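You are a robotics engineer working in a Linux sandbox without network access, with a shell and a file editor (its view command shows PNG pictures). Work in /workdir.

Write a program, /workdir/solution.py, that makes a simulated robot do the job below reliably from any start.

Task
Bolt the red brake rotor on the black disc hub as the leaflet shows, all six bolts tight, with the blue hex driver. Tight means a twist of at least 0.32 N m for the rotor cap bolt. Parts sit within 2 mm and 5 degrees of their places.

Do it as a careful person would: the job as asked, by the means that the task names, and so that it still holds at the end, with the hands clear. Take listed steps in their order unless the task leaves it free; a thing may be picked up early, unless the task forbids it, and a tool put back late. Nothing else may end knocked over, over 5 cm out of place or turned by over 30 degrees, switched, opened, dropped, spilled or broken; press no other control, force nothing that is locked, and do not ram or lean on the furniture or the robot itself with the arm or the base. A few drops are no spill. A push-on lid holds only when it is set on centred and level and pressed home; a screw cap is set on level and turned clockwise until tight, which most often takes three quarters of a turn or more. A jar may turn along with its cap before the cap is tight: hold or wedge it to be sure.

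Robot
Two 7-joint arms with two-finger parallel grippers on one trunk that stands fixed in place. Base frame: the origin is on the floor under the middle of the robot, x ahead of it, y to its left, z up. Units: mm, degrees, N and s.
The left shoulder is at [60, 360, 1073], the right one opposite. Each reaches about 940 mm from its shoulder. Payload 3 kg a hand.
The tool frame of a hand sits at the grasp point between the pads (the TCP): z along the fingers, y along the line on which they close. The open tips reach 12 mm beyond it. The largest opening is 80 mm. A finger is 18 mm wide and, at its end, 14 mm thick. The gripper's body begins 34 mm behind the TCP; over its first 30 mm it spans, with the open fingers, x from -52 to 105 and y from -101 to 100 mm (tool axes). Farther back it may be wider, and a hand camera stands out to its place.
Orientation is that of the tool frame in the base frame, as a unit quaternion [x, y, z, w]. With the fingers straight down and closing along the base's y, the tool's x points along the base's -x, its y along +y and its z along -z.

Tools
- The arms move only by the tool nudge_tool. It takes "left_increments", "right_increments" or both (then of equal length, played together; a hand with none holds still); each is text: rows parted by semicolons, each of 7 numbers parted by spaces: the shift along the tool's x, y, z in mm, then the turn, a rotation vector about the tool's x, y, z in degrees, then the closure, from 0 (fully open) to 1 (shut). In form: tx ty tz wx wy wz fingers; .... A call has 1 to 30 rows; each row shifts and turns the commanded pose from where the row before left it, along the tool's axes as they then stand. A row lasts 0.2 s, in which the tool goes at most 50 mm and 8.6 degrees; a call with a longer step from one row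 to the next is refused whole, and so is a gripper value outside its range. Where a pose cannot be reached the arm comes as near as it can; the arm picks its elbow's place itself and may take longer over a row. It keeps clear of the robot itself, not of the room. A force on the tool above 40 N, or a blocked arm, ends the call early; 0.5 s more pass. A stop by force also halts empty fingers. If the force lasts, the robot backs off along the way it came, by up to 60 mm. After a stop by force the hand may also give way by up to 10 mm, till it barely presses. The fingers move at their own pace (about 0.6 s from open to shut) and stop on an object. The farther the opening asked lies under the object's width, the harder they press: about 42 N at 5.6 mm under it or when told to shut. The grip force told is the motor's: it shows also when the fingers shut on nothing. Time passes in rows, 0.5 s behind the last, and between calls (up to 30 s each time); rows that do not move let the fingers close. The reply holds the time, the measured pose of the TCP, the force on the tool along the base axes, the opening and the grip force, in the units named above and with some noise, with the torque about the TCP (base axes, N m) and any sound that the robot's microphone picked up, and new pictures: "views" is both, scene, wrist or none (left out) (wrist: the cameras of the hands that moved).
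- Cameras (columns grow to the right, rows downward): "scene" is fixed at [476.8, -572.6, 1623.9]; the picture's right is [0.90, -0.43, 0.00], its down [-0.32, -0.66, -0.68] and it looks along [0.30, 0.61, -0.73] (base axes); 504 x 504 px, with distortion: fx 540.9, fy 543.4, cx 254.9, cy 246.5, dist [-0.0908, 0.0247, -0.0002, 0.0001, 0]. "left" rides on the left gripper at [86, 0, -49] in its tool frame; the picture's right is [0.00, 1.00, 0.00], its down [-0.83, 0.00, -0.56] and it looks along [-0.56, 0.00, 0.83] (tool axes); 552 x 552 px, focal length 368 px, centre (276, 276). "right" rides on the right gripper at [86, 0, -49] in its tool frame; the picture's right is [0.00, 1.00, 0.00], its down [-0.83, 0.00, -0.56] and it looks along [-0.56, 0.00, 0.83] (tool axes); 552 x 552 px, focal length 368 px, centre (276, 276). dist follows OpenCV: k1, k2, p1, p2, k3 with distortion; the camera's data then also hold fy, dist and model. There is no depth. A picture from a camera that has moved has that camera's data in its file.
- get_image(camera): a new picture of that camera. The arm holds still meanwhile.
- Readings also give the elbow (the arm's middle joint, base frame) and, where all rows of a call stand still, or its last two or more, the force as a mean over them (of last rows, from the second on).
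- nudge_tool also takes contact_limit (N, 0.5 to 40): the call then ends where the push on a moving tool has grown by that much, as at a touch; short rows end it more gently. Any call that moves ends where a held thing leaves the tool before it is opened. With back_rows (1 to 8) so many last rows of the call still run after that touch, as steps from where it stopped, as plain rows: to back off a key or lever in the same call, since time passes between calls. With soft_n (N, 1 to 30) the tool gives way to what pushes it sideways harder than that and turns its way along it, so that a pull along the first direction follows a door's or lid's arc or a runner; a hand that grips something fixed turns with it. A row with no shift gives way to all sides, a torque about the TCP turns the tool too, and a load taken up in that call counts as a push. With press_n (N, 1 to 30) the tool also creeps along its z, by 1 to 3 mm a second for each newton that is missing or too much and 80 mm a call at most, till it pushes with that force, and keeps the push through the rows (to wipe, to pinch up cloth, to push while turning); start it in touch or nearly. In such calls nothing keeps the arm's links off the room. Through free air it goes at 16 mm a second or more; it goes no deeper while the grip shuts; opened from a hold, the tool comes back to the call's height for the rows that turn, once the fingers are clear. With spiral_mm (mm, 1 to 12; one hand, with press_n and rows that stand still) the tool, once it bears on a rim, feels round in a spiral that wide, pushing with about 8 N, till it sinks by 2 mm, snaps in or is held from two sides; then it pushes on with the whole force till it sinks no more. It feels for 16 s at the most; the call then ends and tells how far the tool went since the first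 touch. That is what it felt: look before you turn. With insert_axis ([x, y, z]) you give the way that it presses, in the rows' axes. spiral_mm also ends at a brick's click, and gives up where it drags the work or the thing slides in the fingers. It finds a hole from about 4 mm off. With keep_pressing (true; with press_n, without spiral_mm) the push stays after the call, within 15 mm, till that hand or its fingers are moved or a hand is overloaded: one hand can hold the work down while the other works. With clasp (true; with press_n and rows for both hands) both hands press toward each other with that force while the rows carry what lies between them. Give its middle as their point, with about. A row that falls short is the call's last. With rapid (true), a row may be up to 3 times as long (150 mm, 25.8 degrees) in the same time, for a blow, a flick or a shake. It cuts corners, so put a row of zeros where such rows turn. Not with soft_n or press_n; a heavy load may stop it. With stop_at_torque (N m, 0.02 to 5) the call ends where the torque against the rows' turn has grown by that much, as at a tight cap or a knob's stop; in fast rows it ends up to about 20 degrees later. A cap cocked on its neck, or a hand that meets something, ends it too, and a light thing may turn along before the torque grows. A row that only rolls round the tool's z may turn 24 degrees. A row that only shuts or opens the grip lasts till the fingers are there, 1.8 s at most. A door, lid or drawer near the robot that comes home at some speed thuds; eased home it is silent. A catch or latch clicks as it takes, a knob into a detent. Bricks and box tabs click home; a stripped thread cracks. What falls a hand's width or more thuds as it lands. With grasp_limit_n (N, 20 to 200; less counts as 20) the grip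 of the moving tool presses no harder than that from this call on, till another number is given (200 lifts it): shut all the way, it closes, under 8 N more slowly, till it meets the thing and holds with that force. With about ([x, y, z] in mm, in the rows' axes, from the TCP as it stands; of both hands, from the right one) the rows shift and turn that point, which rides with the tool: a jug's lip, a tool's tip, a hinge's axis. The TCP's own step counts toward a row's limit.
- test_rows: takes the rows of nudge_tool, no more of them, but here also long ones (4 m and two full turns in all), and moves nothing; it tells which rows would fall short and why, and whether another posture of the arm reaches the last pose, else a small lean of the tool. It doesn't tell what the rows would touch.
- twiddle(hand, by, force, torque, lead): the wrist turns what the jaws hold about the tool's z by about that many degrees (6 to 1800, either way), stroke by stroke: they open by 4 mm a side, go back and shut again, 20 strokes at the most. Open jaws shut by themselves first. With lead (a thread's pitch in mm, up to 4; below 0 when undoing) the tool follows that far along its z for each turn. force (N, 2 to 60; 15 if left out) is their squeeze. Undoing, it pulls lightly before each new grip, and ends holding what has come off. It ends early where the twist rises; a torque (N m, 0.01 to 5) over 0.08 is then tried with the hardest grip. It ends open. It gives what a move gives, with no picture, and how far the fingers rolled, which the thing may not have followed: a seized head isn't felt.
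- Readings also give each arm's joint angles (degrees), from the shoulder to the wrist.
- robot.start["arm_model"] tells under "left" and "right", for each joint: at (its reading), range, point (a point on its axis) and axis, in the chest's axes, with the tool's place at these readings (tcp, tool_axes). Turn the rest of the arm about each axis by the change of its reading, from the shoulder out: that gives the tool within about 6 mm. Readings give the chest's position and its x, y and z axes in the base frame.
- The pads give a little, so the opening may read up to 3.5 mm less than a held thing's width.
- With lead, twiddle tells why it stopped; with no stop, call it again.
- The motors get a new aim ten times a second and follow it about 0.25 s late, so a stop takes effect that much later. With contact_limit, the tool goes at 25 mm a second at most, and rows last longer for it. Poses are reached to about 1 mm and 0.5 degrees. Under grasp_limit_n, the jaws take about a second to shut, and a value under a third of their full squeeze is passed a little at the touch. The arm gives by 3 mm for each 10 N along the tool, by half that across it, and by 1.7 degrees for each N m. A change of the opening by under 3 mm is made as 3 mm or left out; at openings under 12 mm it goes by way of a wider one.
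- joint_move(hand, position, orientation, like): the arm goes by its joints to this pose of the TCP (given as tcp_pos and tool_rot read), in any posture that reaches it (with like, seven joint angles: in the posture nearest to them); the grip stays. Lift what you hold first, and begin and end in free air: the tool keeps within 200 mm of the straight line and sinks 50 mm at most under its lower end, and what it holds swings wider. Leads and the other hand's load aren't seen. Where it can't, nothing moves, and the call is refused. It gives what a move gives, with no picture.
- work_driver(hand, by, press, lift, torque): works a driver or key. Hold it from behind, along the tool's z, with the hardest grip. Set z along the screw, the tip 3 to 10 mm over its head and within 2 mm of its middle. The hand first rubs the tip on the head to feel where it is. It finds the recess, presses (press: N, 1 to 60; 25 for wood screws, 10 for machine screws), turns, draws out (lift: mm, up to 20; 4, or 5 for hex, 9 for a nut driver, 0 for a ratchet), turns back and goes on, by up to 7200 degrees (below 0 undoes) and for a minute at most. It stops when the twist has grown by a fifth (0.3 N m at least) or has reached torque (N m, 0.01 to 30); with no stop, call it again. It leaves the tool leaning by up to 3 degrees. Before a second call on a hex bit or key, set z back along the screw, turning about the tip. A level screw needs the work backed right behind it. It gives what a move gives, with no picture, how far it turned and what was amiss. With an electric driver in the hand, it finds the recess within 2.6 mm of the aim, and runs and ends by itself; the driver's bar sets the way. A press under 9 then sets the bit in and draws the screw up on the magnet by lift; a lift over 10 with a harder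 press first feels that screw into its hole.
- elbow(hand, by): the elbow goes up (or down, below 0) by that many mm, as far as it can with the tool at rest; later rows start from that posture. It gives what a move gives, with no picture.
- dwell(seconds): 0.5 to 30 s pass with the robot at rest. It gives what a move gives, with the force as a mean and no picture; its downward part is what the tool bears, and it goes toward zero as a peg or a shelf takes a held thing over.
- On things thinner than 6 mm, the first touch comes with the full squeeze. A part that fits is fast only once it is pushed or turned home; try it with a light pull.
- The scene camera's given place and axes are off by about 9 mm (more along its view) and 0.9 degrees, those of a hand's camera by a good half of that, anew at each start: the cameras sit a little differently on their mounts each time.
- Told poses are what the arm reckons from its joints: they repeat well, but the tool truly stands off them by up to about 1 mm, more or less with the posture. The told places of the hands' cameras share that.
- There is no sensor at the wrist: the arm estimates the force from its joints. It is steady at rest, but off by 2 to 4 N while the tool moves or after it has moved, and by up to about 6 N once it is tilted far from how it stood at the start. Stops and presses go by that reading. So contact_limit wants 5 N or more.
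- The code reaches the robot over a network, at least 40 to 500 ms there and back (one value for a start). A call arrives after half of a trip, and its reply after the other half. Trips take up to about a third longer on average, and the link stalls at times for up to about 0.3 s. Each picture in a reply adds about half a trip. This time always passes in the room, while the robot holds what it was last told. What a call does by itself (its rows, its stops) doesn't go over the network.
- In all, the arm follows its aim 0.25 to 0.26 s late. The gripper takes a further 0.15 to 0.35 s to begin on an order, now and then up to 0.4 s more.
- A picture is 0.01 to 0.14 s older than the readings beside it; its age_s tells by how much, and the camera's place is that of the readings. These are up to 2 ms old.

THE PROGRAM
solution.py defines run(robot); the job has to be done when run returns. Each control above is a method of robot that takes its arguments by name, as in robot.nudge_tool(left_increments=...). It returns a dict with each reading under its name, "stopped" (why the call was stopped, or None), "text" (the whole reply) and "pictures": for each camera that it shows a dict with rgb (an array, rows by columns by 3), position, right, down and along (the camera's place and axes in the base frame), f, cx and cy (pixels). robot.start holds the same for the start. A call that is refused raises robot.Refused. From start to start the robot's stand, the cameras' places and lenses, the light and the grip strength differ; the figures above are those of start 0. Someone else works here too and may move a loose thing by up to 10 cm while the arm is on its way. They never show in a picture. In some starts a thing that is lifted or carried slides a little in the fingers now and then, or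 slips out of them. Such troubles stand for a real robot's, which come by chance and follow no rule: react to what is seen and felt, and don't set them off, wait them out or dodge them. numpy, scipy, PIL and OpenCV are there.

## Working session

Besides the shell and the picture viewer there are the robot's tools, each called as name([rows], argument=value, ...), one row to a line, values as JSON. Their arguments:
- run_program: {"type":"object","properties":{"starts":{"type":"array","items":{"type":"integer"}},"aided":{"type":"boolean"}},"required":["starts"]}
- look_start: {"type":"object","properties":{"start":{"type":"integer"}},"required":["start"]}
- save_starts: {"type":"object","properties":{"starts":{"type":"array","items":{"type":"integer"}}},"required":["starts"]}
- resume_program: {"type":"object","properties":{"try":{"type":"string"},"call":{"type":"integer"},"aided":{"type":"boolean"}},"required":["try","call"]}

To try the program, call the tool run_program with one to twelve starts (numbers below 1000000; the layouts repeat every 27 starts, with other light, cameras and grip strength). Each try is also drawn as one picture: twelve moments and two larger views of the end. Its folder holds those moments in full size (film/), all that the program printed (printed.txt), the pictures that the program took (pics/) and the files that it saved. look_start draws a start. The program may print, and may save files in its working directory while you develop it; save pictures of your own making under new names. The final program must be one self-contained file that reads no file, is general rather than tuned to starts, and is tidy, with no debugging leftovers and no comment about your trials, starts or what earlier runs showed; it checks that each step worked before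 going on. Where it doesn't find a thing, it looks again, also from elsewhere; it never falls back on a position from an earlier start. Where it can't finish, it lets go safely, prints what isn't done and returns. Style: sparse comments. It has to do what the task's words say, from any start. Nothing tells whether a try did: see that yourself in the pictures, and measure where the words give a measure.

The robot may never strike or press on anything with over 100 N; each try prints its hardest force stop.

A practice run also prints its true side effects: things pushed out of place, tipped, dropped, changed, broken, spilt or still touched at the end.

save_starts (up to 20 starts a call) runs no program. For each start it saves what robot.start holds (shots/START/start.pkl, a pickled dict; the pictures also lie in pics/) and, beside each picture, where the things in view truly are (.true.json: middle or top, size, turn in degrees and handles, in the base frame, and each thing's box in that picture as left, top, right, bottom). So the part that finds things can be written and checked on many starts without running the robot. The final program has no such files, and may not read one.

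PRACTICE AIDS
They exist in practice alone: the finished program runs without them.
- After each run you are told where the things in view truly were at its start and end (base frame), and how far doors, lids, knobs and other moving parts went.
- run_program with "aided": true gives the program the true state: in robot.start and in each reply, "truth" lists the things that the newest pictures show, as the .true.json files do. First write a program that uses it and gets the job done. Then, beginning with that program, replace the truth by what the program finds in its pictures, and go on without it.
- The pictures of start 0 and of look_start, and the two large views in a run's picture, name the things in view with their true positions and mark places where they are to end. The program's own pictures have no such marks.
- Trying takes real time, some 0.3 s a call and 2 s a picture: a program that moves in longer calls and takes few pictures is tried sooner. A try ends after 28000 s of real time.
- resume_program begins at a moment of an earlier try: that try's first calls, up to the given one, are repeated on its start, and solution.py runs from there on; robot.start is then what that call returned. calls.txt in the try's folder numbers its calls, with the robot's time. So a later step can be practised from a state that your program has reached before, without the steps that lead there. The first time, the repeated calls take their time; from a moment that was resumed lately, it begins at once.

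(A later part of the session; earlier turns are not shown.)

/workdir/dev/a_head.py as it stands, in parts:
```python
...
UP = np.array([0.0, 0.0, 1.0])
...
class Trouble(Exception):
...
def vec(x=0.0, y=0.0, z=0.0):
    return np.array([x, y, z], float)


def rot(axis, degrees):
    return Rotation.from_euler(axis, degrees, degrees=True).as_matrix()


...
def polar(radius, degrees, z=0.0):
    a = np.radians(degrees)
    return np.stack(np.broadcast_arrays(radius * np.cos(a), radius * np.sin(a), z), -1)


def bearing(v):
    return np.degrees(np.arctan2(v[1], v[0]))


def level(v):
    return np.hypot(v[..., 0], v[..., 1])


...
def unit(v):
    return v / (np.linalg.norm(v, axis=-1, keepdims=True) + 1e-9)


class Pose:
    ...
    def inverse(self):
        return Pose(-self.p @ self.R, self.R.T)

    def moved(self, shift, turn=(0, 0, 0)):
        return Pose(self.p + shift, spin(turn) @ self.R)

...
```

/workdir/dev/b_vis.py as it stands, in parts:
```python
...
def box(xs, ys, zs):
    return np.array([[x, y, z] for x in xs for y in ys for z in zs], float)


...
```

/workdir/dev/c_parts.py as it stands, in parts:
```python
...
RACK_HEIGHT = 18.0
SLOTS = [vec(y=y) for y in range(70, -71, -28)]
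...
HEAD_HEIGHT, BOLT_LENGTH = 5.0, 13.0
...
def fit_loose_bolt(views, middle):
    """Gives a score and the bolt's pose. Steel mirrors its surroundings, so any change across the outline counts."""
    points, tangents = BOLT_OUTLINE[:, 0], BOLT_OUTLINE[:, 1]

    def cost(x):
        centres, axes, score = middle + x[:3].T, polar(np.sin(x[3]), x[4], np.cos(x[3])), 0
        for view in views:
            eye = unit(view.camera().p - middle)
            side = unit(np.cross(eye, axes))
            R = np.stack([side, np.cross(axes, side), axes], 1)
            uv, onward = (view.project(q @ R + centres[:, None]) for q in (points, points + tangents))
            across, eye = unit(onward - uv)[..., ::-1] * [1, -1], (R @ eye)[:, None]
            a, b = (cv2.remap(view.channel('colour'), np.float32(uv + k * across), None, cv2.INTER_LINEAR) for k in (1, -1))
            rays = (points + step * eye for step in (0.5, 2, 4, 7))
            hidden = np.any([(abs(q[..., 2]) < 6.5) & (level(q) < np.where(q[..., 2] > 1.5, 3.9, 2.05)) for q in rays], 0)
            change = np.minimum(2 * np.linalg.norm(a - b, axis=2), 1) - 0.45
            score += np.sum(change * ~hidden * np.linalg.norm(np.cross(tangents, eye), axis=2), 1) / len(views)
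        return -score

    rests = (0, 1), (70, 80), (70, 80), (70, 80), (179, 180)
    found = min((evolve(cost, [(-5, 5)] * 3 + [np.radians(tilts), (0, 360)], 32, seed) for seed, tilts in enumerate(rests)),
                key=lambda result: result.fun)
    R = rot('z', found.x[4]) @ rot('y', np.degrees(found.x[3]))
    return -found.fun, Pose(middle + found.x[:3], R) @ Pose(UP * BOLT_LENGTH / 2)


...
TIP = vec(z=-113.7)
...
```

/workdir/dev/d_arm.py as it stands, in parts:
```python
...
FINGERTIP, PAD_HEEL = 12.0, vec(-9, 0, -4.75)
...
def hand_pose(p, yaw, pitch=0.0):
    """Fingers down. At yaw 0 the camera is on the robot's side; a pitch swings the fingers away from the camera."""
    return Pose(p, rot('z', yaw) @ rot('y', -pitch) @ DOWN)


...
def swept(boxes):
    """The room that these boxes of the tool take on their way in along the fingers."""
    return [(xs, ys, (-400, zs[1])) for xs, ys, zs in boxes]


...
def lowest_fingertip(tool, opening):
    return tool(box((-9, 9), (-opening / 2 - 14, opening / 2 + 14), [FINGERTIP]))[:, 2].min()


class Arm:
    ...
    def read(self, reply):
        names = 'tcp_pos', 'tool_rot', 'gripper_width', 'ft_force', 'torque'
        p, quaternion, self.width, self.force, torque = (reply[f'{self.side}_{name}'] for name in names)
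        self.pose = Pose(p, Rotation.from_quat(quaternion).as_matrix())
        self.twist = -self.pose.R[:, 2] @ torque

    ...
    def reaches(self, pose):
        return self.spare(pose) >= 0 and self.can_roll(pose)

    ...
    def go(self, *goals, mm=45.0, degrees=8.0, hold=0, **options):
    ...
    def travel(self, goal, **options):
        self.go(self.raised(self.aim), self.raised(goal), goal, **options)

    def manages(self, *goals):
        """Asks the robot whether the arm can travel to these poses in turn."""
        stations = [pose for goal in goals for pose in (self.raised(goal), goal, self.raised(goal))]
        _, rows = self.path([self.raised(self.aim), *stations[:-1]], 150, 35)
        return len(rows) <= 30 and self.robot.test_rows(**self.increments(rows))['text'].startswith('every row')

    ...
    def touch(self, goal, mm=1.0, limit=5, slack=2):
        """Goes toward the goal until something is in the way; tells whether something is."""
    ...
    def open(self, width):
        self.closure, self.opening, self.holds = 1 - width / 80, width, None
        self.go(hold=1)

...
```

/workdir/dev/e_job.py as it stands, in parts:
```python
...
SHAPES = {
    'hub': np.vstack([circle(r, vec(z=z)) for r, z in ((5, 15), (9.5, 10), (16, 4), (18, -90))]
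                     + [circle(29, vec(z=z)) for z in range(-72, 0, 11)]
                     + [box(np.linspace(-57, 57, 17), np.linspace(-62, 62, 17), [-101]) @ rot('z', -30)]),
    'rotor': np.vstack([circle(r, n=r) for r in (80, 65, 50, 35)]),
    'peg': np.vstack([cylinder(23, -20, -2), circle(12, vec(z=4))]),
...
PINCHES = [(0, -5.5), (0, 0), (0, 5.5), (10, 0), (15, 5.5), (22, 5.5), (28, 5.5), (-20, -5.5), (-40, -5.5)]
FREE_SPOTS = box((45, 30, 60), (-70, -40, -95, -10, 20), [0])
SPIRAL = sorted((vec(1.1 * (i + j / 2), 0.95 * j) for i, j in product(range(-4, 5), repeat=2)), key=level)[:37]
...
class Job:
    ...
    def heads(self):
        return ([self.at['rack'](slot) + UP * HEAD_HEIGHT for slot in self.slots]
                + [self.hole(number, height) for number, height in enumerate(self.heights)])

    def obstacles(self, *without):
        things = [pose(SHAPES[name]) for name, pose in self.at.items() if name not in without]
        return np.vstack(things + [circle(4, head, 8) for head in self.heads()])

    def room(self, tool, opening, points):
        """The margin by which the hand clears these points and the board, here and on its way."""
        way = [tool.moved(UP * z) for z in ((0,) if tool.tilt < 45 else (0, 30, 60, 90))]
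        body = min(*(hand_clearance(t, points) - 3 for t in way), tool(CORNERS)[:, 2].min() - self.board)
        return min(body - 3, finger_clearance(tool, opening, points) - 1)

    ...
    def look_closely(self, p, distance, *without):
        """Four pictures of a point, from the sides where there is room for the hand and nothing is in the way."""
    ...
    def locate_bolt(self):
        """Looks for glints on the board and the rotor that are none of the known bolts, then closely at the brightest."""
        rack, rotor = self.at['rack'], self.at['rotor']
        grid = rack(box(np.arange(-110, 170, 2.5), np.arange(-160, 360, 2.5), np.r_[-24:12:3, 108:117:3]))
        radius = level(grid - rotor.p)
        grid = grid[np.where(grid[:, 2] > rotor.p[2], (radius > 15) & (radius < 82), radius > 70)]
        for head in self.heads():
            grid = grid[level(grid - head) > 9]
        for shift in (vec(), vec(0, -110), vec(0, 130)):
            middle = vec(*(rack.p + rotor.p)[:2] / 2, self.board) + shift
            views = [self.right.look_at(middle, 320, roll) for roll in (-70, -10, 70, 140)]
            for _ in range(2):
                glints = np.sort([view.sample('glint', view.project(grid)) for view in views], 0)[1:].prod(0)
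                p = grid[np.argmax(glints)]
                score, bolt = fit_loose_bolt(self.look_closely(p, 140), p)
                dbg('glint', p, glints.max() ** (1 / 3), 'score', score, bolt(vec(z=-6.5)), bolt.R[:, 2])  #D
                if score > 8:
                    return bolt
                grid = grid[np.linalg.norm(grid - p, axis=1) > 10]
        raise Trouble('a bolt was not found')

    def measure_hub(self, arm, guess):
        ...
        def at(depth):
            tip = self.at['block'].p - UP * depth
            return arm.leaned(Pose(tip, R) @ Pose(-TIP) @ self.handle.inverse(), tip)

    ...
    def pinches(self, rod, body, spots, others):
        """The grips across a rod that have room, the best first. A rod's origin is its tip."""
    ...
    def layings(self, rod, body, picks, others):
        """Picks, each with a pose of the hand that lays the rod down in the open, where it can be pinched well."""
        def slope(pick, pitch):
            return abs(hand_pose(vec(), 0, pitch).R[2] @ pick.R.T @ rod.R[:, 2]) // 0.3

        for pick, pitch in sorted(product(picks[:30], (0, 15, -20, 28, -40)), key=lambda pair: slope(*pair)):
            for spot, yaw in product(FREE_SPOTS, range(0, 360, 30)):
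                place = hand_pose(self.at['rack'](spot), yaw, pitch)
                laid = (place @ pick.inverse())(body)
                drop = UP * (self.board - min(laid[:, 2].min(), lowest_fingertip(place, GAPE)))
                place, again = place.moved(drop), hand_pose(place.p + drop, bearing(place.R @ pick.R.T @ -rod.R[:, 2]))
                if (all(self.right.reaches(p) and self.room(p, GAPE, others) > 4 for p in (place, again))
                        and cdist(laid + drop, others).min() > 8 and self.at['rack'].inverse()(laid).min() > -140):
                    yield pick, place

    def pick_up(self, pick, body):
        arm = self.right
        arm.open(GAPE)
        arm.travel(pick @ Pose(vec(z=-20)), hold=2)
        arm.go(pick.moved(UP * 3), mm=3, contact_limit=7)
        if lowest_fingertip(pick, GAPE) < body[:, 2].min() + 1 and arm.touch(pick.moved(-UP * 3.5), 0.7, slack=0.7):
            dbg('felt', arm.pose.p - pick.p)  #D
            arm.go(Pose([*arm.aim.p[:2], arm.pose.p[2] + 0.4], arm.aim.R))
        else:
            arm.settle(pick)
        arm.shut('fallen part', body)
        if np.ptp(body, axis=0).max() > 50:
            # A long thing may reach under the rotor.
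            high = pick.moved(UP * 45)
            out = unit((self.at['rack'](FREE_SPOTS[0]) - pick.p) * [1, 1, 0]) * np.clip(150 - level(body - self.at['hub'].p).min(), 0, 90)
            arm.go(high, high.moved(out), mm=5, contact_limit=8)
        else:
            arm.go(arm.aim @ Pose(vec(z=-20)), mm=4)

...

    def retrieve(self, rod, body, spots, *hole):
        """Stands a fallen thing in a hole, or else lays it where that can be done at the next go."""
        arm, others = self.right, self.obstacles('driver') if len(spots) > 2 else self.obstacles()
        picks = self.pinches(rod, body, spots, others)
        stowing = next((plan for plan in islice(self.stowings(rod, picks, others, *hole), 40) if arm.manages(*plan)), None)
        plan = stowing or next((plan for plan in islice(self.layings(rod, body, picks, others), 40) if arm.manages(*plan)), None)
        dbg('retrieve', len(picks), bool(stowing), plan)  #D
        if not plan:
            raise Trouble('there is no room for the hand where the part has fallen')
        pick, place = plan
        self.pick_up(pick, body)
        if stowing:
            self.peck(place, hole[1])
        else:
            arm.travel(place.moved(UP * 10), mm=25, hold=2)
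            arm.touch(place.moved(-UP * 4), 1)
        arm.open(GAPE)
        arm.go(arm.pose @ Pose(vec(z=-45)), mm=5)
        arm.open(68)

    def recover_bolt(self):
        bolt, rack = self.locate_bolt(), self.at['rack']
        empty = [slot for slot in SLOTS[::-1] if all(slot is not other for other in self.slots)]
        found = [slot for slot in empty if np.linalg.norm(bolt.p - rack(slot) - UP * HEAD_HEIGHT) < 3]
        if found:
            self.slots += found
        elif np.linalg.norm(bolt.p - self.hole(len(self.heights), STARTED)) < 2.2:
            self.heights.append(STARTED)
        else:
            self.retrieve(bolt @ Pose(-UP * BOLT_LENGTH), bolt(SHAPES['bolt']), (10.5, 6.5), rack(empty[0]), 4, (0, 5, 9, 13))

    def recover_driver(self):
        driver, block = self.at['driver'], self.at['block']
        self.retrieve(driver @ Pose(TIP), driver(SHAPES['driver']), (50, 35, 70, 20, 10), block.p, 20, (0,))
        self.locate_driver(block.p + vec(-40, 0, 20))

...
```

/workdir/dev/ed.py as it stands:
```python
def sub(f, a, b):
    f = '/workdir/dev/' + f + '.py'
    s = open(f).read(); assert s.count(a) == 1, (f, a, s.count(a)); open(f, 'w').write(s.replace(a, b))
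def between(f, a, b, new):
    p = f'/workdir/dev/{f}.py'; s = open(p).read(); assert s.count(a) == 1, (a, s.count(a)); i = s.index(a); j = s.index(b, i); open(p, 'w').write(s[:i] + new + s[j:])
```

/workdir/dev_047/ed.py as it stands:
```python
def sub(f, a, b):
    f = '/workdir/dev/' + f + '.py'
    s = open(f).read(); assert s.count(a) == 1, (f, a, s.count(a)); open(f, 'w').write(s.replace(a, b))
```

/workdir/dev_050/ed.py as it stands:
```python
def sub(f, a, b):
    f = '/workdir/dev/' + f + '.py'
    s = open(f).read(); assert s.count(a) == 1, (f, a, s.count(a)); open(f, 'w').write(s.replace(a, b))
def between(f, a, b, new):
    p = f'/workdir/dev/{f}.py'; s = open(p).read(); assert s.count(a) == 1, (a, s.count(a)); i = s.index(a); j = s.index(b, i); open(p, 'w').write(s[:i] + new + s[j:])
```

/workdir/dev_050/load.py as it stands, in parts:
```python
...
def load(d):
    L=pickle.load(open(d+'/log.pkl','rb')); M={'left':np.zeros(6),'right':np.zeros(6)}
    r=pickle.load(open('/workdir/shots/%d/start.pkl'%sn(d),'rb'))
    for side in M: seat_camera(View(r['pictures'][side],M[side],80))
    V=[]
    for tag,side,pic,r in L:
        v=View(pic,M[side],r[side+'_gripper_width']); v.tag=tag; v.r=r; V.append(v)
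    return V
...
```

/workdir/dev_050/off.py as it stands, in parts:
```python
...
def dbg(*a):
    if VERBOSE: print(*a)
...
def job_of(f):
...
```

```bash
cd /workdir; awk '$1>=170 && $1<=185' runs/052_start190/trace.txt | cut -c1-220; echo; awk '$1>=231 && $1<=256' runs/052_start192/trace.txt | cut -c1-220
```

```text
 170  342.5     r go 20 <621.60 -240.50 882.50 y-178.04 t19.93> e [ 0.1   0.04 -0.31] f [1.60 0.70 -0.70] tw 0.26 w 68.50 g 0.00  
 171  342.5     look 57 e [ 0.1   0.04 -0.31] [0.08 0.   0.12]
 172  347.6     r go 20 <638.50 -256.70 883.10 y-88.36 t20.20> e [ 0.51 -0.64  0.29] f [0.40 0.60 -0.90] tw 0.05 w 68.50 g 0.00  
 173  347.6     look 58 e [ 0.51 -0.64  0.29] [ 0.2   0.11 -0.05]
 174  352.8     r go 20 <663.60 -234.50 934.00 y12.05 t0.23> e [0.23 0.18 0.03] f [1.90 0.00 0.70] tw 0.15 w 68.50 g 0.10  
 175  352.8     look 59 e [0.23 0.18 0.03] [-0.26  0.06  0.21]
 175  352.8 glint [ 637.5  -240.05  817.46] 0.30019245 score 15.16 [ 641.76 -241.43  812.48] [-0.97 -0.02  0.23]
 177  352.8 retrieve 42 True [<632.37 -241.66 821.90 y-178.59 t0.00> <590.02 -222.84 845.38 y90.00 t63.68>]
 178  358.9     r go 1 <663.50 -234.50 934.10 y12.05 t0.23> e [0.02 0.09 0.11] f [1.90 0.00 0.80] tw 0.14 w 17.00 g 0.00  
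 179  365.6     r go 30 <632.50 -242.00 842.30 y-178.40 t0.11> e [ 0.13 -0.34  0.4 ] f [1.30 -0.70 0.00] tw 0.10 w 17.00 g 0.10  
 180  366.8     r go 2 <632.30 -242.00 842.20 y-178.40 t0.11> e [-0.07 -0.34  0.3 ] f [1.00 -0.50 0.10] tw 0.14 w 17.00 g 0.10  
 181  368.7     r go 6 <632.10 -241.50 825.00 y-178.40 t0.11> e [-0.27  0.16  0.1 ] f [1.30 0.70 0.40] tw 0.39 w 17.00 g 0.00  
 182  370.1     r go 3 <632.20 -241.30 821.80 y-178.40 t0.11> e [-0.17  0.36 -0.1 ] f [0.90 0.80 1.00] tw 0.37 w 17.00 g 0.10  
 183  371.5     r go 1 <632.70 -241.20 822.00 y-178.40 t0.11> e [0.33 0.46 0.1 ] f [1.80 0.40 0.20] tw 0.31 w 0.00 g 22.90  
 184  372.5     r go 1 <632.70 -241.20 822.00 y-178.40 t0.11> e [0.33 0.46 0.1 ] f [1.80 0.40 0.20] tw 0.31 w 0.00 g 23.00  
 184  372.5 ##### TROUBLE the fallen part is not in the fingers
 184  372.5 ===== trouble
 185  372.5         NOW red brake rotor [685.00 20.00 931.00] -90.00 0 [930.00 932.00]
 185  372.5         NOW rotor cap bolt [716.00 -231.00 812.00] 42.00 75 [806.00 819.00]
 185  372.5         NOW blue hex driver [700.00 -170.00 871.00] -90.00 0 [809.00 933.00]
 185  372.5         NOW black disc hub [685.00 20.00 877.00] -90.00 0 [809.00 945.00]

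 231  392.6     look 77 e [ 0.08 -0.28  0.09] [0.04 0.16 0.03]
 231  392.6 glint [ 682.89 -297.69  814.12] 0.2799353 score 12.75 [ 685.69 -298.45  811.91] [-0.94  0.02  0.34]
 232  392.6 retrieve 64 True [<676.43 -298.27 821.78 y178.86 t0.00> <639.91 -273.16 845.42 y80.00 t61.02>]
 233  397.7     r go 1 <675.60 -298.60 880.80 y5.85 t0.16> e [-0.06 -0.04 -0.25] f [-1.10 0.20 -1.20] tw 0.13 w 17.60 g 0.10  
 234  404.3     r go 30 <675.10 -298.20 876.20 y178.85 t0.23> e [-1.33  0.07  0.09] f [0.50 1.40 -0.10] tw 0.08 w 17.60 g 0.00  
 235  405.4     r go 3 <675.80 -298.30 841.30 y178.85 t0.23> e [-0.63 -0.03 -0.48] f [0.50 0.20 -1.30] tw 0.28 w 17.60 g 0.00  
 236  407.2     r go 6 <675.70 -298.50 824.70 y178.85 t0.23> e [-0.73 -0.23 -0.08] f [-0.30 0.20 -1.10] tw 0.18 w 17.60 g 0.20  
 237  408.3     r go 3 <675.90 -298.30 822.20 y178.85 t0.23> e [-0.53 -0.03  0.42] f [0.40 0.60 -0.30] tw 0.23 w 17.60 g 0.10  
 238  409.5     r go 3 <675.90 -298.30 822.30 y178.85 t0.23> e [-0.53 -0.03  0.52] f [0.40 0.60 -0.20] tw 0.22 w 17.60 g 0.10  
 239  410.6     r go 3 <675.90 -298.30 822.30 y178.85 t0.23> e [-0.53 -0.03  0.52] f [0.40 0.60 -0.20] tw 0.23 w 17.60 g 0.00  
 240  411.8     r go 1 <676.40 -298.30 821.50 y178.85 t0.26> e [ 0.23 -0.02 -0.54] f [-0.20 1.00 -0.20] tw 0.13 w 7.30 g 21.60  
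 241  412.5     r go 1 <676.40 -298.20 821.60 y178.85 t0.26> e [ 0.23  0.08 -0.44] f [-0.20 1.00 -0.20] tw 0.13 w 7.30 g 22.20  
 242  414.0     r go 5 <675.90 -298.60 841.50 y178.85 t0.16> e [-0.31 -0.32 -0.54] f [1.00 1.80 -2.50] tw -0.02 w 7.30 g 22.20  
 243  420.4     r go 29 <639.80 -266.00 854.60 y80.57 t61.12> e [-0.13  0.16 -0.82] f [-1.40 2.40 -0.10] tw 0.23 w 7.30 g 22.20  
 244  424.1     r go 26 <639.90 -266.40 846.60 y80.35 t61.00> e [0. 0. 0.] f [-0.80 2.20 1.80] tw 0.35 w 7.30 g 22.50 stopped in row 16 (right hand): the force on the tool changed by as much as was asked; the commanded 
 245  425.6     r go 14 <639.90 -266.40 846.60 y80.52 t61.02> e [0. 0. 0.] f [-0.80 2.40 1.80] tw 0.31 w 7.30 g 21.90 stopped in row 4 (right hand): the force on the tool changed by as much as was asked; the commanded  
 245  425.6 flat [-0.01  6.76  1.18]
 246  427.1     r go 5 <640.00 -273.20 849.00 y80.52 t61.02> e [ 0.09 -0.04 -0.1 ] f [-0.70 2.30 -0.90] tw 0.04 w 7.30 g 21.50  
 247  429.0     r go 10 <640.00 -272.80 846.00 y80.52 t61.02> e [0. 0. 0.] f [-0.50 2.80 2.10] tw 0.03 w 7.30 g 22.40 stopped in row 7 (right hand): the force on the tool changed by as much as was asked; the commanded  
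 248  430.5     r go 5 <639.90 -272.90 846.00 y80.52 t61.02> e [0. 0. 0.] f [-0.70 2.50 2.10] tw 0.04 w 7.30 g 22.00 stopped in row 5 (right hand): the force on the tool changed by as much as was asked; the commanded  
 248  430.5 peck [0. 0.] 0.60
 249  431.7     r go 3 <639.60 -272.70 848.60 y79.76 t61.27> e [ 0.24 -0.49 -0.5 ] f [-1.10 1.50 0.00] tw 0.17 w 7.30 g 22.50  
 250  434.2     r go 10 <639.40 -272.60 842.40 y79.48 t61.07> e [ 0.04 -0.39 -0.2 ] f [0.00 2.60 1.70] tw 0.24 w 7.30 g 22.20  
 250  434.2 peck [-0.55  0.95] 4.20
 251  435.4     r go 1 <639.40 -272.50 842.30 y79.36 t60.84> e [ 0.04 -0.29 -0.3 ] f [-1.10 3.00 1.20] tw 0.22 w 17.20 g 0.00  
 252  437.9     r go 10 <632.70 -312.30 864.10 y78.58 t60.85> e [-0.2  -1.04 -0.13] f [-1.50 3.20 -0.50] tw -0.00 w 17.20 g 0.00  
 253  439.5     r go 1 <632.80 -312.10 864.00 y78.58 t60.85> e [-0.1  -0.84 -0.23] f [-1.50 3.20 -0.60] tw -0.01 w 67.80 g 0.00  
 253  439.5 ===== recover_bolt
 254  443.3     r go 15 <626.80 -45.00 1023.90 y131.07 t0.58> e [ 0.93 -0.41  0.02] f [-1.60 0.80 -1.00] tw -0.03 w 67.80 g 0.10  
 255  443.3     look 78 e [ 0.93 -0.41  0.02] [ 0.14  0.54 -0.27]
 256  445.9     r go 10 <597.20 -134.20 1023.90 y-168.75 t0.36> e [ 1.4  -0.69  0.02] f [-0.30 1.60 0.30] tw -0.11 w 67.80 g 0.10  
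```

```bash
cd /workdir; for s in 186 187 188 189 190 191 192 193 194 195 196 197; do grep -E "^ *[0-9]+ +[0-9.]+ (rack|rotor) " runs/052_start$s/trace.txt | head -2 | cut -c13-70 | tr '\n' ' '; echo; done; awk '$1>=48 && $1<=66' runs/052_start192/trace.txt | cut -c1-220; echo; awk '$1>=44 && $1<=52' runs/052_start196/trace.txt | cut -c1-220
```

```text
rotor <760.14 189.74 838.95 y-9.89 t0.00> rack <690.03 -149.89 826.64 y-0.07 t0.00> 
rotor <809.56 140.31 838.28 y-9.90 t0.00> rack <740.31 -200.20 826.86 y-0.01 t0.00> 
rotor <760.36 189.93 838.71 y-9.94 t0.00> rack <690.02 -149.39 826.33 y0.04 t0.00> 
rotor <760.69 240.61 838.81 y-9.88 t0.00> rack <689.71 -99.62 827.07 y-0.05 t0.00> 
rotor <660.18 189.77 838.46 y-9.91 t0.00> rack <590.01 -150.21 827.03 y-0.04 t0.00> 
rotor <709.78 189.86 837.92 y-9.97 t0.00> rack <640.03 -149.97 826.43 y-0.08 t0.00> 
rotor <710.15 140.11 838.12 y-9.85 t0.00> rack <640.30 -200.22 827.14 y-0.08 t0.00> 
rotor <809.70 139.76 838.50 y-9.98 t0.00> rack <739.89 -199.90 826.90 y-0.11 t0.00> 
rotor <760.77 189.26 838.59 y-9.99 t0.00> rack <690.51 -149.92 829.11 y-0.19 t0.00> 
rotor <760.36 240.02 838.73 y-9.92 t0.00> rack <690.27 -100.23 826.36 y-0.09 t0.00> 
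rotor <659.88 190.25 838.29 y-9.94 t0.00> rack <589.46 -149.71 826.29 y-0.13 t0.00> 
rotor <710.06 190.17 838.01 y-10.02 t0.00> rack <640.10 -150.11 826.69 y-0.13 t0.00> 
  48   75.8     look 18 e [-0.5  -0.35 -0.72] [0.04 0.04 0.01]
  48   75.8 seen rotor <710.07 140.35 838.00 y-9.78 t0.01> 0.74 moved [-0.07  0.24 -0.12] tried 0
  49   78.1     l go 8 <639.40 131.30 839.90 y97.22 t0.16> e [-0.04 -0.1  -0.11] f [0.20 0.80 0.40] tw 0.11 w 27.90 g 0.00  
  50   79.2     l go 1 <639.40 131.30 840.00 y97.22 t0.00> e [-0.04 -0.1  -0.01] f [0.60 0.50 0.60] tw 0.08 w 18.00 g 22.10  
  51   80.0     l go 1 <639.40 131.30 840.00 y97.22 t0.00> e [-0.04 -0.1  -0.01] f [0.30 0.40 0.60] tw 0.08 w 18.00 g 22.20  
  52   81.5     l go 5 <639.70 130.70 860.50 y97.13 t0.26> e [ 0.26 -0.7   0.49] f [0.50 1.10 -1.00] tw -0.02 w 18.00 g 22.10  
  53   84.9     l go 14 <666.10 -14.20 964.40 y77.34 t0.11> e [ 0.33 -0.2   0.65] f [-0.40 -1.00 -2.20] tw -0.07 w 18.00 g 22.50  
  54   84.9     look 19 e [ 0.33 -0.2   0.65] [-0.08  0.08  0.12]
  54   84.9         TRUE red brake rotor [735.00 -30.00 962.00] -90.00 0 [961.00 963.00]
  54   84.9 seen rotor <735.15 -29.84 961.64 y-29.80 t0.40> 0.61 moved [-0.41 -0.01 -0.68] tried 0
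  55   87.6     l go 10 <665.90 -13.90 940.10 y77.34 t0.57> e [-0.23  0.25  0.  ] f [-0.60 0.00 -0.40] tw 0.04 w 18.00 g 21.90  
  56   87.6     look 20 e [-0.23  0.25  0.  ] [-0.05 -0.16  0.02]
  56   87.6         TRUE red brake rotor [735.00 -29.00 938.00] -90.00 0 [937.00 940.00]
  56   87.6 seen rotor <734.98 -29.58 937.99 y-29.82 t0.24> 0.62 moved [-0.01 -0.07  0.02] tried 0
  57   88.9     l go 3 <666.00 -13.70 938.50 y77.34 t0.32> e [-0.12  0.43 -0.14] f [0.30 1.30 -0.80] tw 0.09 w 18.00 g 23.20  
  58   92.4     l go 15 <666.10 -14.40 931.50 y77.41 t0.73> e [-0.02 -0.27  1.36] f [-1.10 1.10 5.00] tw 0.05 w 18.00 g 21.50  
  58   92.4 set -2.03 <735.20 -30.00 929.72 y-29.76 t0.49>
  59   93.8     l go 1 <666.00 -14.30 931.40 y77.41 t0.73> e [-0.12 -0.17  1.26] f [-0.20 0.40 1.70] tw 0.04 w 27.10 g 0.10  
  60   95.3     l go 5 <665.70 -14.20 954.40 y77.34 t0.46> e [-0.42 -0.07 -0.74] f [-0.60 -1.10 -0.20] tw -0.02 w 27.10 g 0.00  
  61   99.1     l go 16 <704.90 -30.20 1035.30 y179.88 t4.93> e [-0.15 -0.42 -0.47] f [0.30 -0.50 -0.10] tw -0.04 w 27.10 g 0.10  
  62   99.1     look 21 e [-0.15 -0.42 -0.47] [ 0.1   0.13 -0.12]
  62   99.1         TRUE red brake rotor [734.00 -30.00 931.00] -82.00 0 [930.00 932.00]
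  62   99.1         TRUE black disc hub [734.00 -30.00 877.00] -91.00 0 [809.00 945.00]
  63  101.7     l go 10 <719.70 -3.00 1035.20 y119.93 t5.18> e [-0.42  0.67 -0.57] f [-0.60 -0.50 0.30] tw 0.04 w 27.10 g 0.00  
  64  101.7     look 22 e [-0.42  0.67 -0.57] [ 0.01 -0.22 -0.05]
  64  101.7 mounted <734.44 -29.57 931.36 y-28.06 t0.06> 0.42 <734.25 -29.34 929.75 y-29.80 t0.00> 0.94 <735.20 -29.78 929.75 y-29.80 t0.00>
  64  101.7 ##### TROUBLE the rotor is not seated
  64  101.7 ===== trouble
  65  101.7         NOW red brake rotor [734.00 -30.00 931.00] -82.00 0 [930.00 932.00]
  65  101.7         NOW black disc hub [734.00 -30.00 877.00] -91.00 0 [809.00 945.00]
  65  101.7         NOW blue hex driver [750.00 -220.00 871.00] -90.00 0 [809.00 933.00]
  66  101.7         NOW red brake rotor [734.00 -30.00 931.00] -82.00 0 [930.00 932.00]
  66  101.7         NOW black disc hub [734.00 -30.00 877.00] -91.00 0 [809.00 945.00]
  66  101.7         NOW blue hex driver [750.00 -220.00 871.00] -90.00 0 [809.00 933.00]

  44   73.2     look 17 e [0.12 0.59 0.28] [-0.02  0.11 -0.15]
  44   73.2 hub <684.75 20.68 929.93 y-29.97 t0.00> 0.96 0.62
  45   74.8     l go 1 <673.20 39.80 1019.30 y121.42 t8.17> e [0.06 0.19 0.14] f [-1.20 0.80 -1.10] tw 0.24 w 28.00 g 0.10  
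  46   74.8 grip <-68.09 -20.82 2.00 y107.00 t0.00> -5.13 -5.13
  47   77.3     l go 9 <588.60 180.50 869.50 y97.38 t0.32> e [-0.62 -1.01 -0.79] f [-0.60 1.20 0.40] tw 0.03 w 28.00 g 0.10  
  48   77.3     look 18 e [-0.62 -1.01 -0.79] [-0.19  0.06  0.31]
  48   77.3 seen rotor <659.91 190.24 837.51 y-9.92 t0.15> 0.78 moved [ 0.04 -0.01 -0.78] tried 0
  49   79.7     l go 8 <589.80 181.30 839.70 y97.13 t0.23> e [ 0.54 -0.16  0.01] f [-1.30 0.60 -0.20] tw 0.20 w 28.00 g 0.10  
  50   80.8     l go 1 <589.90 181.30 839.80 y97.13 t0.23> e [ 0.64 -0.16  0.11] f [-1.30 0.60 -0.20] tw 0.21 w 17.80 g 21.60  
  51   81.9     l go 1 <589.90 181.30 839.20 y97.13 t0.11> e [0. 0. 0.] f [-1.90 0.30 0.20] tw 0.16 w 17.80 g 21.30 stopped in row 1 (left hand): the force on the tool passed its limit at 40 N (the readings are from  
  51   81.9 ##### TROUBLE the left hand was stopped in row 1 (left hand): the force on the tool passed its limit at 40 N (the readings are from after the stop); the commanded pose is now the measured one
  51   81.9 ===== trouble
  52   81.9         NOW red brake rotor [660.00 191.00 842.00] -69.00 4 [833.00 851.00]
  52   81.9         NOW black disc hub [686.00 20.00 877.00] -90.00 0 [809.00 945.00]
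  52   81.9         NOW blue hex driver [700.00 -170.00 871.00] -90.00 0 [809.00 933.00]
```

```bash
cd /workdir; for s in 186 189 190 192 193 195 196 197; do echo "-- $s"; grep -E "TRUE rotor cap|glint|retrieve|DROPPED| w [0-9]\.[0-9]+ g [1-4][0-9]" runs/052_start$s/trace.txt | awk '/DROPPED/{p=1} p' | awk '/ go /{ if (want) {print "       w", $(NF-2)}; want=0; next} /retrieve/{want=1} {print}' | grep -B3 -A1 "retrieve.*\[" | grep -v "^--" | cut -c13-150; done
```

```text
-- 186
glint [694.78 -72.4  823.95] 0.035032496 score 6.15 [691.66 -77.27 828.93] [-0.56 -0.76  0.34]
glint [712.41  50.08 937.95] 0.0270729 score -5.65 [717.4   55.04 942.6 ] [0.73 0.65 0.2 ]
glint [ 704.53 -307.41  805.95] 0.42722952 score 18.44 [ 704.99 -307.85  805.67] [ 0. -0. -1.]
retrieve 229 False [<702.90 -302.78 811.45 y112.43 t0.00> <734.60 -244.94 821.25 y180.00 t0.00>]
0
        TRUE rotor cap bolt [739.00 -245.00 815.00] -128.00 180 [809.00 822.00]
glint [ 739.6  -244.95  814.95] 0.31106764 score 17.26 [ 739.16 -244.36  814.67] [ 0.  0. -1.]
retrieve 99 False [<737.80 -244.88 821.83 y-158.91 t10.00> <734.60 -244.94 823.51 y-0.00 t20.00>]
0
-- 189
glint [694.27 -22.25 823.81] 0.03176767 score 7.14 [691.88 -26.77 826.83] [-0.51 -0.8   0.31]
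glint [599.19  45.14 826.81] 0.021473771 score -5.44 [600.83  44.42 827.  ] [ 0.17 -0.97  0.17]
glint [ 682.   -227.26  805.81] 0.37825605 score 24.77 [ 684.13 -225.84  802.82] [-0.18 -0.92  0.34]
retrieve 67 True [<682.38 -234.93 812.69 y-100.91 t0.00> <689.43 -172.88 846.11 y90.00 t61.02>]
0
-- 190
DROPPED bolt 3 7 <607.70 -176.40 979.30 y-154.35 t0.16>
glint [ 590.02 -217.52  832.46] 0.22746828 score 10.88 [ 589.92 -220.02  832.33] [ 0.01  0.01 -1.  ]
retrieve 110 False [<590.10 -221.23 841.04 y95.71 t40.00> <635.00 -245.05 822.38 y180.00 t15.00>]
0
        TRUE rotor cap bolt [642.00 -241.00 812.00] 47.00 75 [806.00 819.00]
glint [ 637.5  -240.05  817.46] 0.30019245 score 15.16 [ 641.76 -241.43  812.48] [-0.97 -0.02  0.23]
retrieve 42 True [<632.37 -241.66 821.90 y-178.59 t0.00> <590.02 -222.84 845.38 y90.00 t63.68>]
0
-- 192
DROPPED bolt 1 5 <640.80 -270.20 979.30 y-170.24 t0.26>
        TRUE rotor cap bolt [665.00 -241.00 812.00] -77.00 75 [806.00 819.00]
glint [ 665.53 -237.64  817.12] 0.3071382 score 13.86 [ 665.3  -241.37  812.31] [0.51 0.79 0.34]
retrieve 2 False [<670.37 -237.54 823.31 y-167.62 t15.00> <670.40 -295.16 822.47 y-30.00 t20.00>]
0
        TRUE rotor cap bolt [685.00 -298.00 812.00] 77.00 75 [805.00 820.00]
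glint [ 682.89 -297.69  814.12] 0.2799353 score 12.75 [ 685.69 -298.45  811.91] [-0.94  0.02  0.34]
retrieve 64 True [<676.43 -298.27 821.78 y178.86 t0.00> <639.91 -273.16 845.42 y80.00 t61.02>]
0
glint [ 640.46 -270.08  832.12] 0.24271493 score 8.65 [ 639.73 -269.63  832.64] [ 0.02  0.   -1.  ]
retrieve 124 False [<639.17 -268.53 841.35 y-59.73 t40.00> <685.40 -295.19 822.04 y180.00 t15.00>]
0
        TRUE rotor cap bolt [691.00 -298.00 812.00] 128.00 75 [806.00 819.00]
glint [ 687.89 -297.7   814.12] 0.26609778 score 12.90 [ 691.67 -298.25  812.06] [-0.94  0.11  0.32]
retrieve 50 True [<682.44 -297.20 821.82 y173.54 t0.00> <639.87 -273.41 845.28 y80.00 t62.62>]
0
DROPPED bolt 1 5 <641.00 -269.40 978.90 y-170.36 t0.26>
        TRUE rotor cap bolt [640.00 -274.00 830.00] 50.00 61 [822.00 838.00]
glint [ 640.34 -277.58  832.12] 0.29051825 score 8.13 [ 640.98 -273.44  828.97] [ 0.   -0.94  0.34]
retrieve 58 False [<639.57 -282.52 838.84 y-104.91 t0.00> <685.31 -295.15 822.04 y180.00 t15.00>]
0
        TRUE rotor cap bolt [696.00 -297.00 812.00] -85.00 75 [805.00 820.00]
glint [ 692.81 -295.17  814.12] 0.24667916 score 12.06 [ 696.58 -297.06  811.9 ] [-0.94  0.19  0.28]
retrieve 32 False [<695.87 -296.92 822.67 y168.72 t15.00> <685.31 -295.15 823.12 y180.00 t15.00>]
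0
        TRUE rotor cap bolt [686.00 -295.00 812.00] -75.00 75 [805.00 820.00]
glint [ 682.81 -295.15  814.12] 0.26703292 score 11.41 [ 685.92 -295.13  811.71] [-0.94 -0.05  0.33]
retrieve 63 True [<676.66 -295.61 821.54 y-177.05 t0.00> <639.79 -273.25 845.36 y80.00 t61.64>]
0
-- 193
DROPPED bolt 5 9 <728.20 -168.70 979.30 y-139.04 t0.36>
        TRUE rotor cap bolt [735.00 -231.00 833.00] -80.00 0 [827.00 840.00]
glint [ 734.77 -229.55  835.5 ] 0.27187175 score 20.51 [ 734.68 -230.91  832.49] [ 0.01 -0.01  1.  ]
retrieve 67 True [<735.64 -232.65 846.43 y118.89 t22.00> <740.90 -270.89 846.97 y130.00 t22.90>]
0
-- 195
DROPPED bolt 5 9 <676.10 -72.10 979.00 y-139.04 t0.46>
        TRUE rotor cap bolt [683.00 -130.00 833.00] -78.00 0 [827.00 840.00]
glint [ 682.66 -130.05  835.73] 0.23862946 score 22.21 [ 683.24 -129.85  832.33] [0.01 0.01 1.  ]
retrieve 66 True [<683.48 -128.98 846.41 y-103.95 t28.00> <690.16 -169.30 847.33 y-90.00 t28.60>]
0
DROPPED bolt 4 8 <679.30 -96.60 979.30 y-146.65 t0.16>
        TRUE rotor cap bolt [690.00 -158.00 833.00] -60.00 0 [827.00 840.00]
glint [ 689.65 -157.75  835.73] 0.22646551 score 23.79 [ 690.   -158.02  832.26] [ 0.01 -0.    1.  ]
retrieve 97 True [<688.09 -163.18 844.76 y-110.75 t0.00> <687.83 -175.45 845.73 y-110.00 t0.00>]
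0
-- 196
DROPPED bolt 8 12 <657.00 -68.90 979.20 y-116.24 t0.26>
        TRUE rotor cap bolt [637.00 -109.00 815.00] -51.00 0 [809.00 822.00]
glint [ 636.99 -110.07  820.29] 0.31939638 score 20.48 [ 636.52 -109.04  815.29] [-0.01 -0.01  1.  ]
retrieve 8 True [<638.31 -108.59 829.23 y-165.38 t22.00> <590.49 -221.57 846.70 y130.00 t21.05>]
0
DROPPED bolt 10 14 <675.10 -24.40 978.30 y-100.55 t0.51>
        TRUE rotor cap bolt [640.00 -86.00 812.00] -10.00 75 [806.00 819.00]
glint [637.28 -87.51 814.29] 0.27533913 score 18.54 [639.45 -86.13 811.98] [-0.81 -0.49  0.33]
retrieve 1 False [<638.05 -87.55 823.25 y-163.90 t22.00> <634.24 -245.00 824.79 y180.00 t15.00>]
0
        TRUE rotor cap bolt [635.00 -243.00 812.00] -49.00 75 [806.00 819.00]
glint [ 631.75 -242.49  814.29] 0.27969944 score 14.80 [ 634.12 -243.43  811.46] [-0.94  0.07  0.33]
retrieve 57 True [<624.87 -242.77 821.30 y175.96 t0.00> <589.32 -223.03 845.56 y90.00 t61.43>]
0
-- 197
DROPPED bolt 5 9 <662.20 -126.00 978.90 y-139.14 t0.26>
        TRUE rotor cap bolt [677.00 -171.00 812.00] 141.00 75 [806.00 819.00]
glint [ 675.09 -172.78  814.01] 0.30709004 score 21.16 [ 677.19 -171.05  812.12] [-0.64 -0.7   0.31]
retrieve 8 False [<677.59 -172.91 823.01 y-162.59 t15.00> <684.79 -245.32 824.06 y180.00 t0.00>]
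0
        TRUE rotor cap bolt [682.00 -244.00 812.00] 86.00 75 [806.00 819.00]
glint [ 679.8  -242.8   814.01] 0.14920413 score 17.40 [ 681.85 -243.9   811.82] [-0.95  0.11  0.3 ]
retrieve 63 True [<672.60 -242.86 821.53 y173.60 t0.00> <637.23 -217.90 845.11 y-40.00 t63.33>]
0
```

```bash
cd /workdir; python3 - <<'E'
exec(open('/workdir/dev/ed.py').read())
sub('c_parts', "rests = (0, 1), (70, 80), (70, 80), (70, 80), (179, 180)", "rests = (0, 1), (70, 80), (70, 80), (40, 90), (90, 140), (179, 180)")
sub('e_job', "product(picks[:30], (0, 15, -20, 28, -40))", "product(picks, (0, 15, -20, 22, -40))")
sub('e_job', """                p = grid[np.argmax(glints)]
                score, bolt = fit_loose_bolt(self.look_closely(p, 140), p)
                dbg('glint', p, glints.max() ** (1 / 3), 'score', score, bolt(vec(z=-6.5)), bolt.R[:, 2])  #D
                if score > 8:
                    return bolt
""", """                p = grid[np.argmax(glints)]
                if glints.max() < 0.05 ** 3:
                    break
                score, bolt = fit_loose_bolt(self.look_closely(p, 140), p)
                dbg('glint', p, glints.max() ** (1 / 3), 'score', score, bolt(vec(z=-6.5)), bolt.R[:, 2])  #D
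                if score > 8 and all(np.linalg.norm(bolt.p - head) > 7 for head in self.heads()):
                    return bolt
""")
sub('e_job', "FREE_SPOTS = ", """BOARD_EDGE = np.vstack([box([-70], range(-110, 450, 5), [-RACK_HEIGHT]), box(range(-70, 170, 5), [-110], [-RACK_HEIGHT])])
FREE_SPOTS = """)
sub('e_job', """    def pick_up(self, pick, body):
""", '''    def shoving(self, body, push, others):
        """An opening and a pose from which one finger can push a small thing that way."""
        ground, turns = body[:, 2].min(), [square + skew for skew in (0, 20, -20) for square in range(0, 360, 90)]
        others = others[others[:, 2] > ground + 2]
        for aside, turn, pitch, y, behind in product((0, 3, -3), turns, (0, 15, 22, 28), (15, -15, 39, -39), (13, 17, 21)):
            R, opening = hand_pose(push, bearing(push) + turn, pitch).R, 2 * abs(y) - 10
            start = Pose(body.mean(0) + rot('z', bearing(push)) @ vec(-behind, aside) - R @ vec(0, y, FINGERTIP), R)
            start.p[2] += ground + 1.2 - lowest_fingertip(start, opening)
            way = (start.moved(push * share) for share in np.linspace(0, 1, 12))
            if all(self.right.reaches(p) and self.room(p, opening, others) > 0 for p in way) and self.room(start, opening, body) > 0:
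                return opening, start

    def shove(self, rod, body, spots, others):
        """Pushes a thing along the ground to where there is more room to pinch it."""
        arm, rack, middle = self.right, self.at['rack'], body.mean(0)
        low = others[abs(others[:, 2] - middle[2] - 8) < 11]

        def is_free(push):
            x, y, _ = rack.inverse()(middle + push)
            return x > -55 and abs(y + 110) > 15 and cdist(np.linspace(middle, middle + push)[:, :2], low[:, :2]).min(initial=9) > 3

        def merit(push):
            grips = len(self.pinches(rod.moved(push), body + push, spots, others))
            return min(grips, 20) + level(middle + push - self.at['hub'].p) / 8 - level(push) / 10

        pushes = filter(is_free, (polar(length, rack.yaw + way) for length in (25, 55, 100) for way in range(0, 360, 15)))
        for push in sorted(pushes, key=merit, reverse=True):
            opening, start = self.shoving(body, push, others) or (None, None)
            if start and arm.manages(start, start.moved(push)):
                dbg('shove', push, merit(push), opening, start)  #D
                arm.open(opening)
                arm.travel(start @ Pose(vec(z=-25)), hold=2)
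                arm.go(start.moved(UP * 3), mm=3, contact_limit=7)
                arm.touch(start.moved(-UP * 4), 0.7)
                arm.go(Pose([*start.p[:2], arm.pose.p[2] + 1.5], start.R))
                arm.go(arm.aim.moved(push), mm=3, contact_limit=8)
                arm.go(arm.aim.moved(-3 * unit(push)), arm.aim.moved(-3 * unit(push)) @ Pose(vec(z=-45)), mm=4)
                return arm.open(68)
        raise Trouble('there is no room for the hand where the part has fallen')

    def pick_up(self, pick, body):
''')
sub('e_job', """    def retrieve(self, rod, body, spots, *hole):
        \"\"\"Stands a fallen thing in a hole, or else lays it where that can be done at the next go.\"\"\"
        arm, others = self.right, self.obstacles('driver') if len(spots) > 2 else self.obstacles()
""", """    def retrieve(self, name, rod, body, spots, *hole):
        \"\"\"Stands a fallen thing in a hole, or else brings it where that can be done at a later go.\"\"\"
        arm, others = self.right, np.vstack([self.obstacles(name), self.at['rack'](BOARD_EDGE)])
""")
sub('e_job', """        if not plan:
            raise Trouble('there is no room for the hand where the part has fallen')
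""", """        if not plan:
            return self.shove(rod, body, spots, others)
""")
sub('e_job', "self.retrieve(bolt @ Pose(-UP * BOLT_LENGTH), bolt(SHAPES['bolt']), (10.5, 6.5), rack(empty[0]), 4, (0, 5, 9, 13))",
 "tip, body = bolt @ Pose(-UP * BOLT_LENGTH), bolt(SHAPES['bolt'])\n            self.retrieve('bolt', tip, body, (10.5, 6.5), rack(empty[0]), 4, (0, 5, 9, 13))")
sub('e_job', "self.retrieve(driver @ Pose(TIP)", "self.retrieve('driver', driver @ Pose(TIP)")
sub('e_job', "empty = [slot for slot in SLOTS[::-1] if all(slot is not other for other in self.slots)]", "empty = [slot for slot in SLOTS[::-1] if all(level(slot - other) > 1 for other in self.slots)]")
E
cat > dev/t70.py <<'E'
exec(open('/workdir/dev/off.py').read())
import time
sets = pickle.load(open('/tmp/boltsets.pkl', 'rb')); poses = pickle.load(open('/tmp/boltposes.pkl', 'rb'))
class Stop(Exception): pass
def stop(*a, **k): raise Stop
Arm.manages = lambda *a: True
Arm.open = stop
VERBOSE = True
for k in map(int, sys.argv[1:]):
    s = sets[k]
    job = job_of(glob.glob(f"runs/051_start{s['start']}/state_*swept.pkl")[0])
    job.slots = SLOTS[:5]
    bolt = Pose(*poses[k]); rack = job.at['rack']
    print(k, s['start'], 'tilt', s['tilt'], 'z', s['centre'][2], 'r %.0f' % level(s['centre'] - job.at['hub'].p), rack.inverse()(s['centre'])[:2].round(), flush=True)
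    t = time.time()
    job.locate_bolt = lambda: bolt
    try: job.recover_bolt()
    except Stop: pass
    except Trouble as e: print('   ', e)
    print('    %.1f s' % (time.time() - t), flush=True)
E
(python3 dev/t70.py 2 7 10 11 14 15 17 31 32 > /tmp/a.txt &  python3 dev/t70.py 34 37 38 41 58 63 65 9 39 > /tmp/b.txt; wait); cat /tmp/a.txt /tmp/b.txt | grep -v "^retrieve 0 False None" | cut -c1-150
```

```text
2 175 tilt 75.0 z 812.0 r 74 [ 52. 119.]
    there is no room for the hand where the part has fallen
    70.1 s
7 176 tilt 75.0 z 812.0 r 104 [35. 85.]
shove [-86.5   50.18   0.  ] 23.926631781010713 68 <653.09 -107.30 823.80 y-120.12 t22.00>
    17.1 s
10 176 tilt 0.0 z 815.0 r 90 [64. 86.]
    there is no room for the hand where the part has fallen
    109.6 s
11 176 tilt 180.0 z 815.0 r 263 [-10. -70.]
shove [  -0.21 -100.      0.  ] 54.60445363679793 20 <640.62 -257.74 823.96 y-90.12 t22.00>
    14.7 s
14 177 tilt 75.0 z 812.0 r 95 [-11. 110.]
shove [25.    0.16  0.  ] 12.34993588709838 68 <672.95 -100.00 823.99 y-89.64 t22.00>
    51.1 s
15 177 tilt 75.0 z 812.0 r 100 [-21. 103.]
shove [ 17.79 -17.57   0.  ] 12.573788111084237 68 <733.79 -120.87 823.95 y-134.64 t22.00>
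    29.5 s
17 177 tilt 75.0 z 812.0 r 131 [-22.  72.]
shove [-25.27 -96.75   0.  ] 38.500954593191636 68 <754.12 -135.78 824.28 y-124.64 t22.00>
    12.9 s
31 180 tilt 75.0 z 812.0 r 144 [24. 50.]
shove [  -0.44 -100.      0.  ] 28.237203291684892 68 <625.95 -68.20 823.82 y-110.25 t15.00>
    26.3 s
32 180 tilt 0.0 z 815.0 r 142 [12. 55.]
shove [ 0.11 25.    0.  ] 21.37762905318835 68 <615.68 -114.81 824.05 y-90.25 t15.00>
    36.8 s
34 180 tilt 75.0 z 812.0 r 134 [33. 58.]
shove [ 25.46 -96.7    0.  ] 21.516009234839512 68 <675.56 -118.27 824.22 y-165.25 t22.00>
    19.8 s
37 181 tilt 75.0 z 812.0 r 194 [166. -10.]
    there is no room for the hand where the part has fallen
    66.5 s
38 181 tilt 180.0 z 815.0 r 90 [ 45. 245.]
shove [-53.18 -14.03   0.  ] 29.48797302451827 68 <659.77 43.30 824.33 y104.78 t22.00>
    33.9 s
41 181 tilt 75.0 z 812.0 r 81 [80. 90.]
    there is no room for the hand where the part has fallen
    89.2 s
58 184 tilt 75.0 z 812.0 r 110 [119.  63.]
    there is no room for the hand where the part has fallen
    117.9 s
63 185 tilt 0.0 z 815.0 r 91 [-29. 112.]
shove [55.    0.04  0.  ] 11.984802280073552 68 <655.42 -98.64 823.33 y-89.96 t22.00>
    47.2 s
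65 185 tilt 0.0 z 815.0 r 177 [-12.  27.]
    there is no room for the hand where the part has fallen
    46.9 s
9 176 tilt 180.0 z 833.0 r 222 [ -0. -30.]
retrieve 5 False (<639.61 -228.71 843.02 y-105.80 t28.00>, <669.28 -270.20 824.68 y180.00 t0.00>)
    1.1 s
39 181 tilt 180.0 z 815.0 r 175 [26.  9.]
retrieve 10 False (<669.12 -190.96 822.61 y-179.09 t15.00>, <669.59 -270.01 822.48 y180.00 t0.00>)
    3.9 s
```

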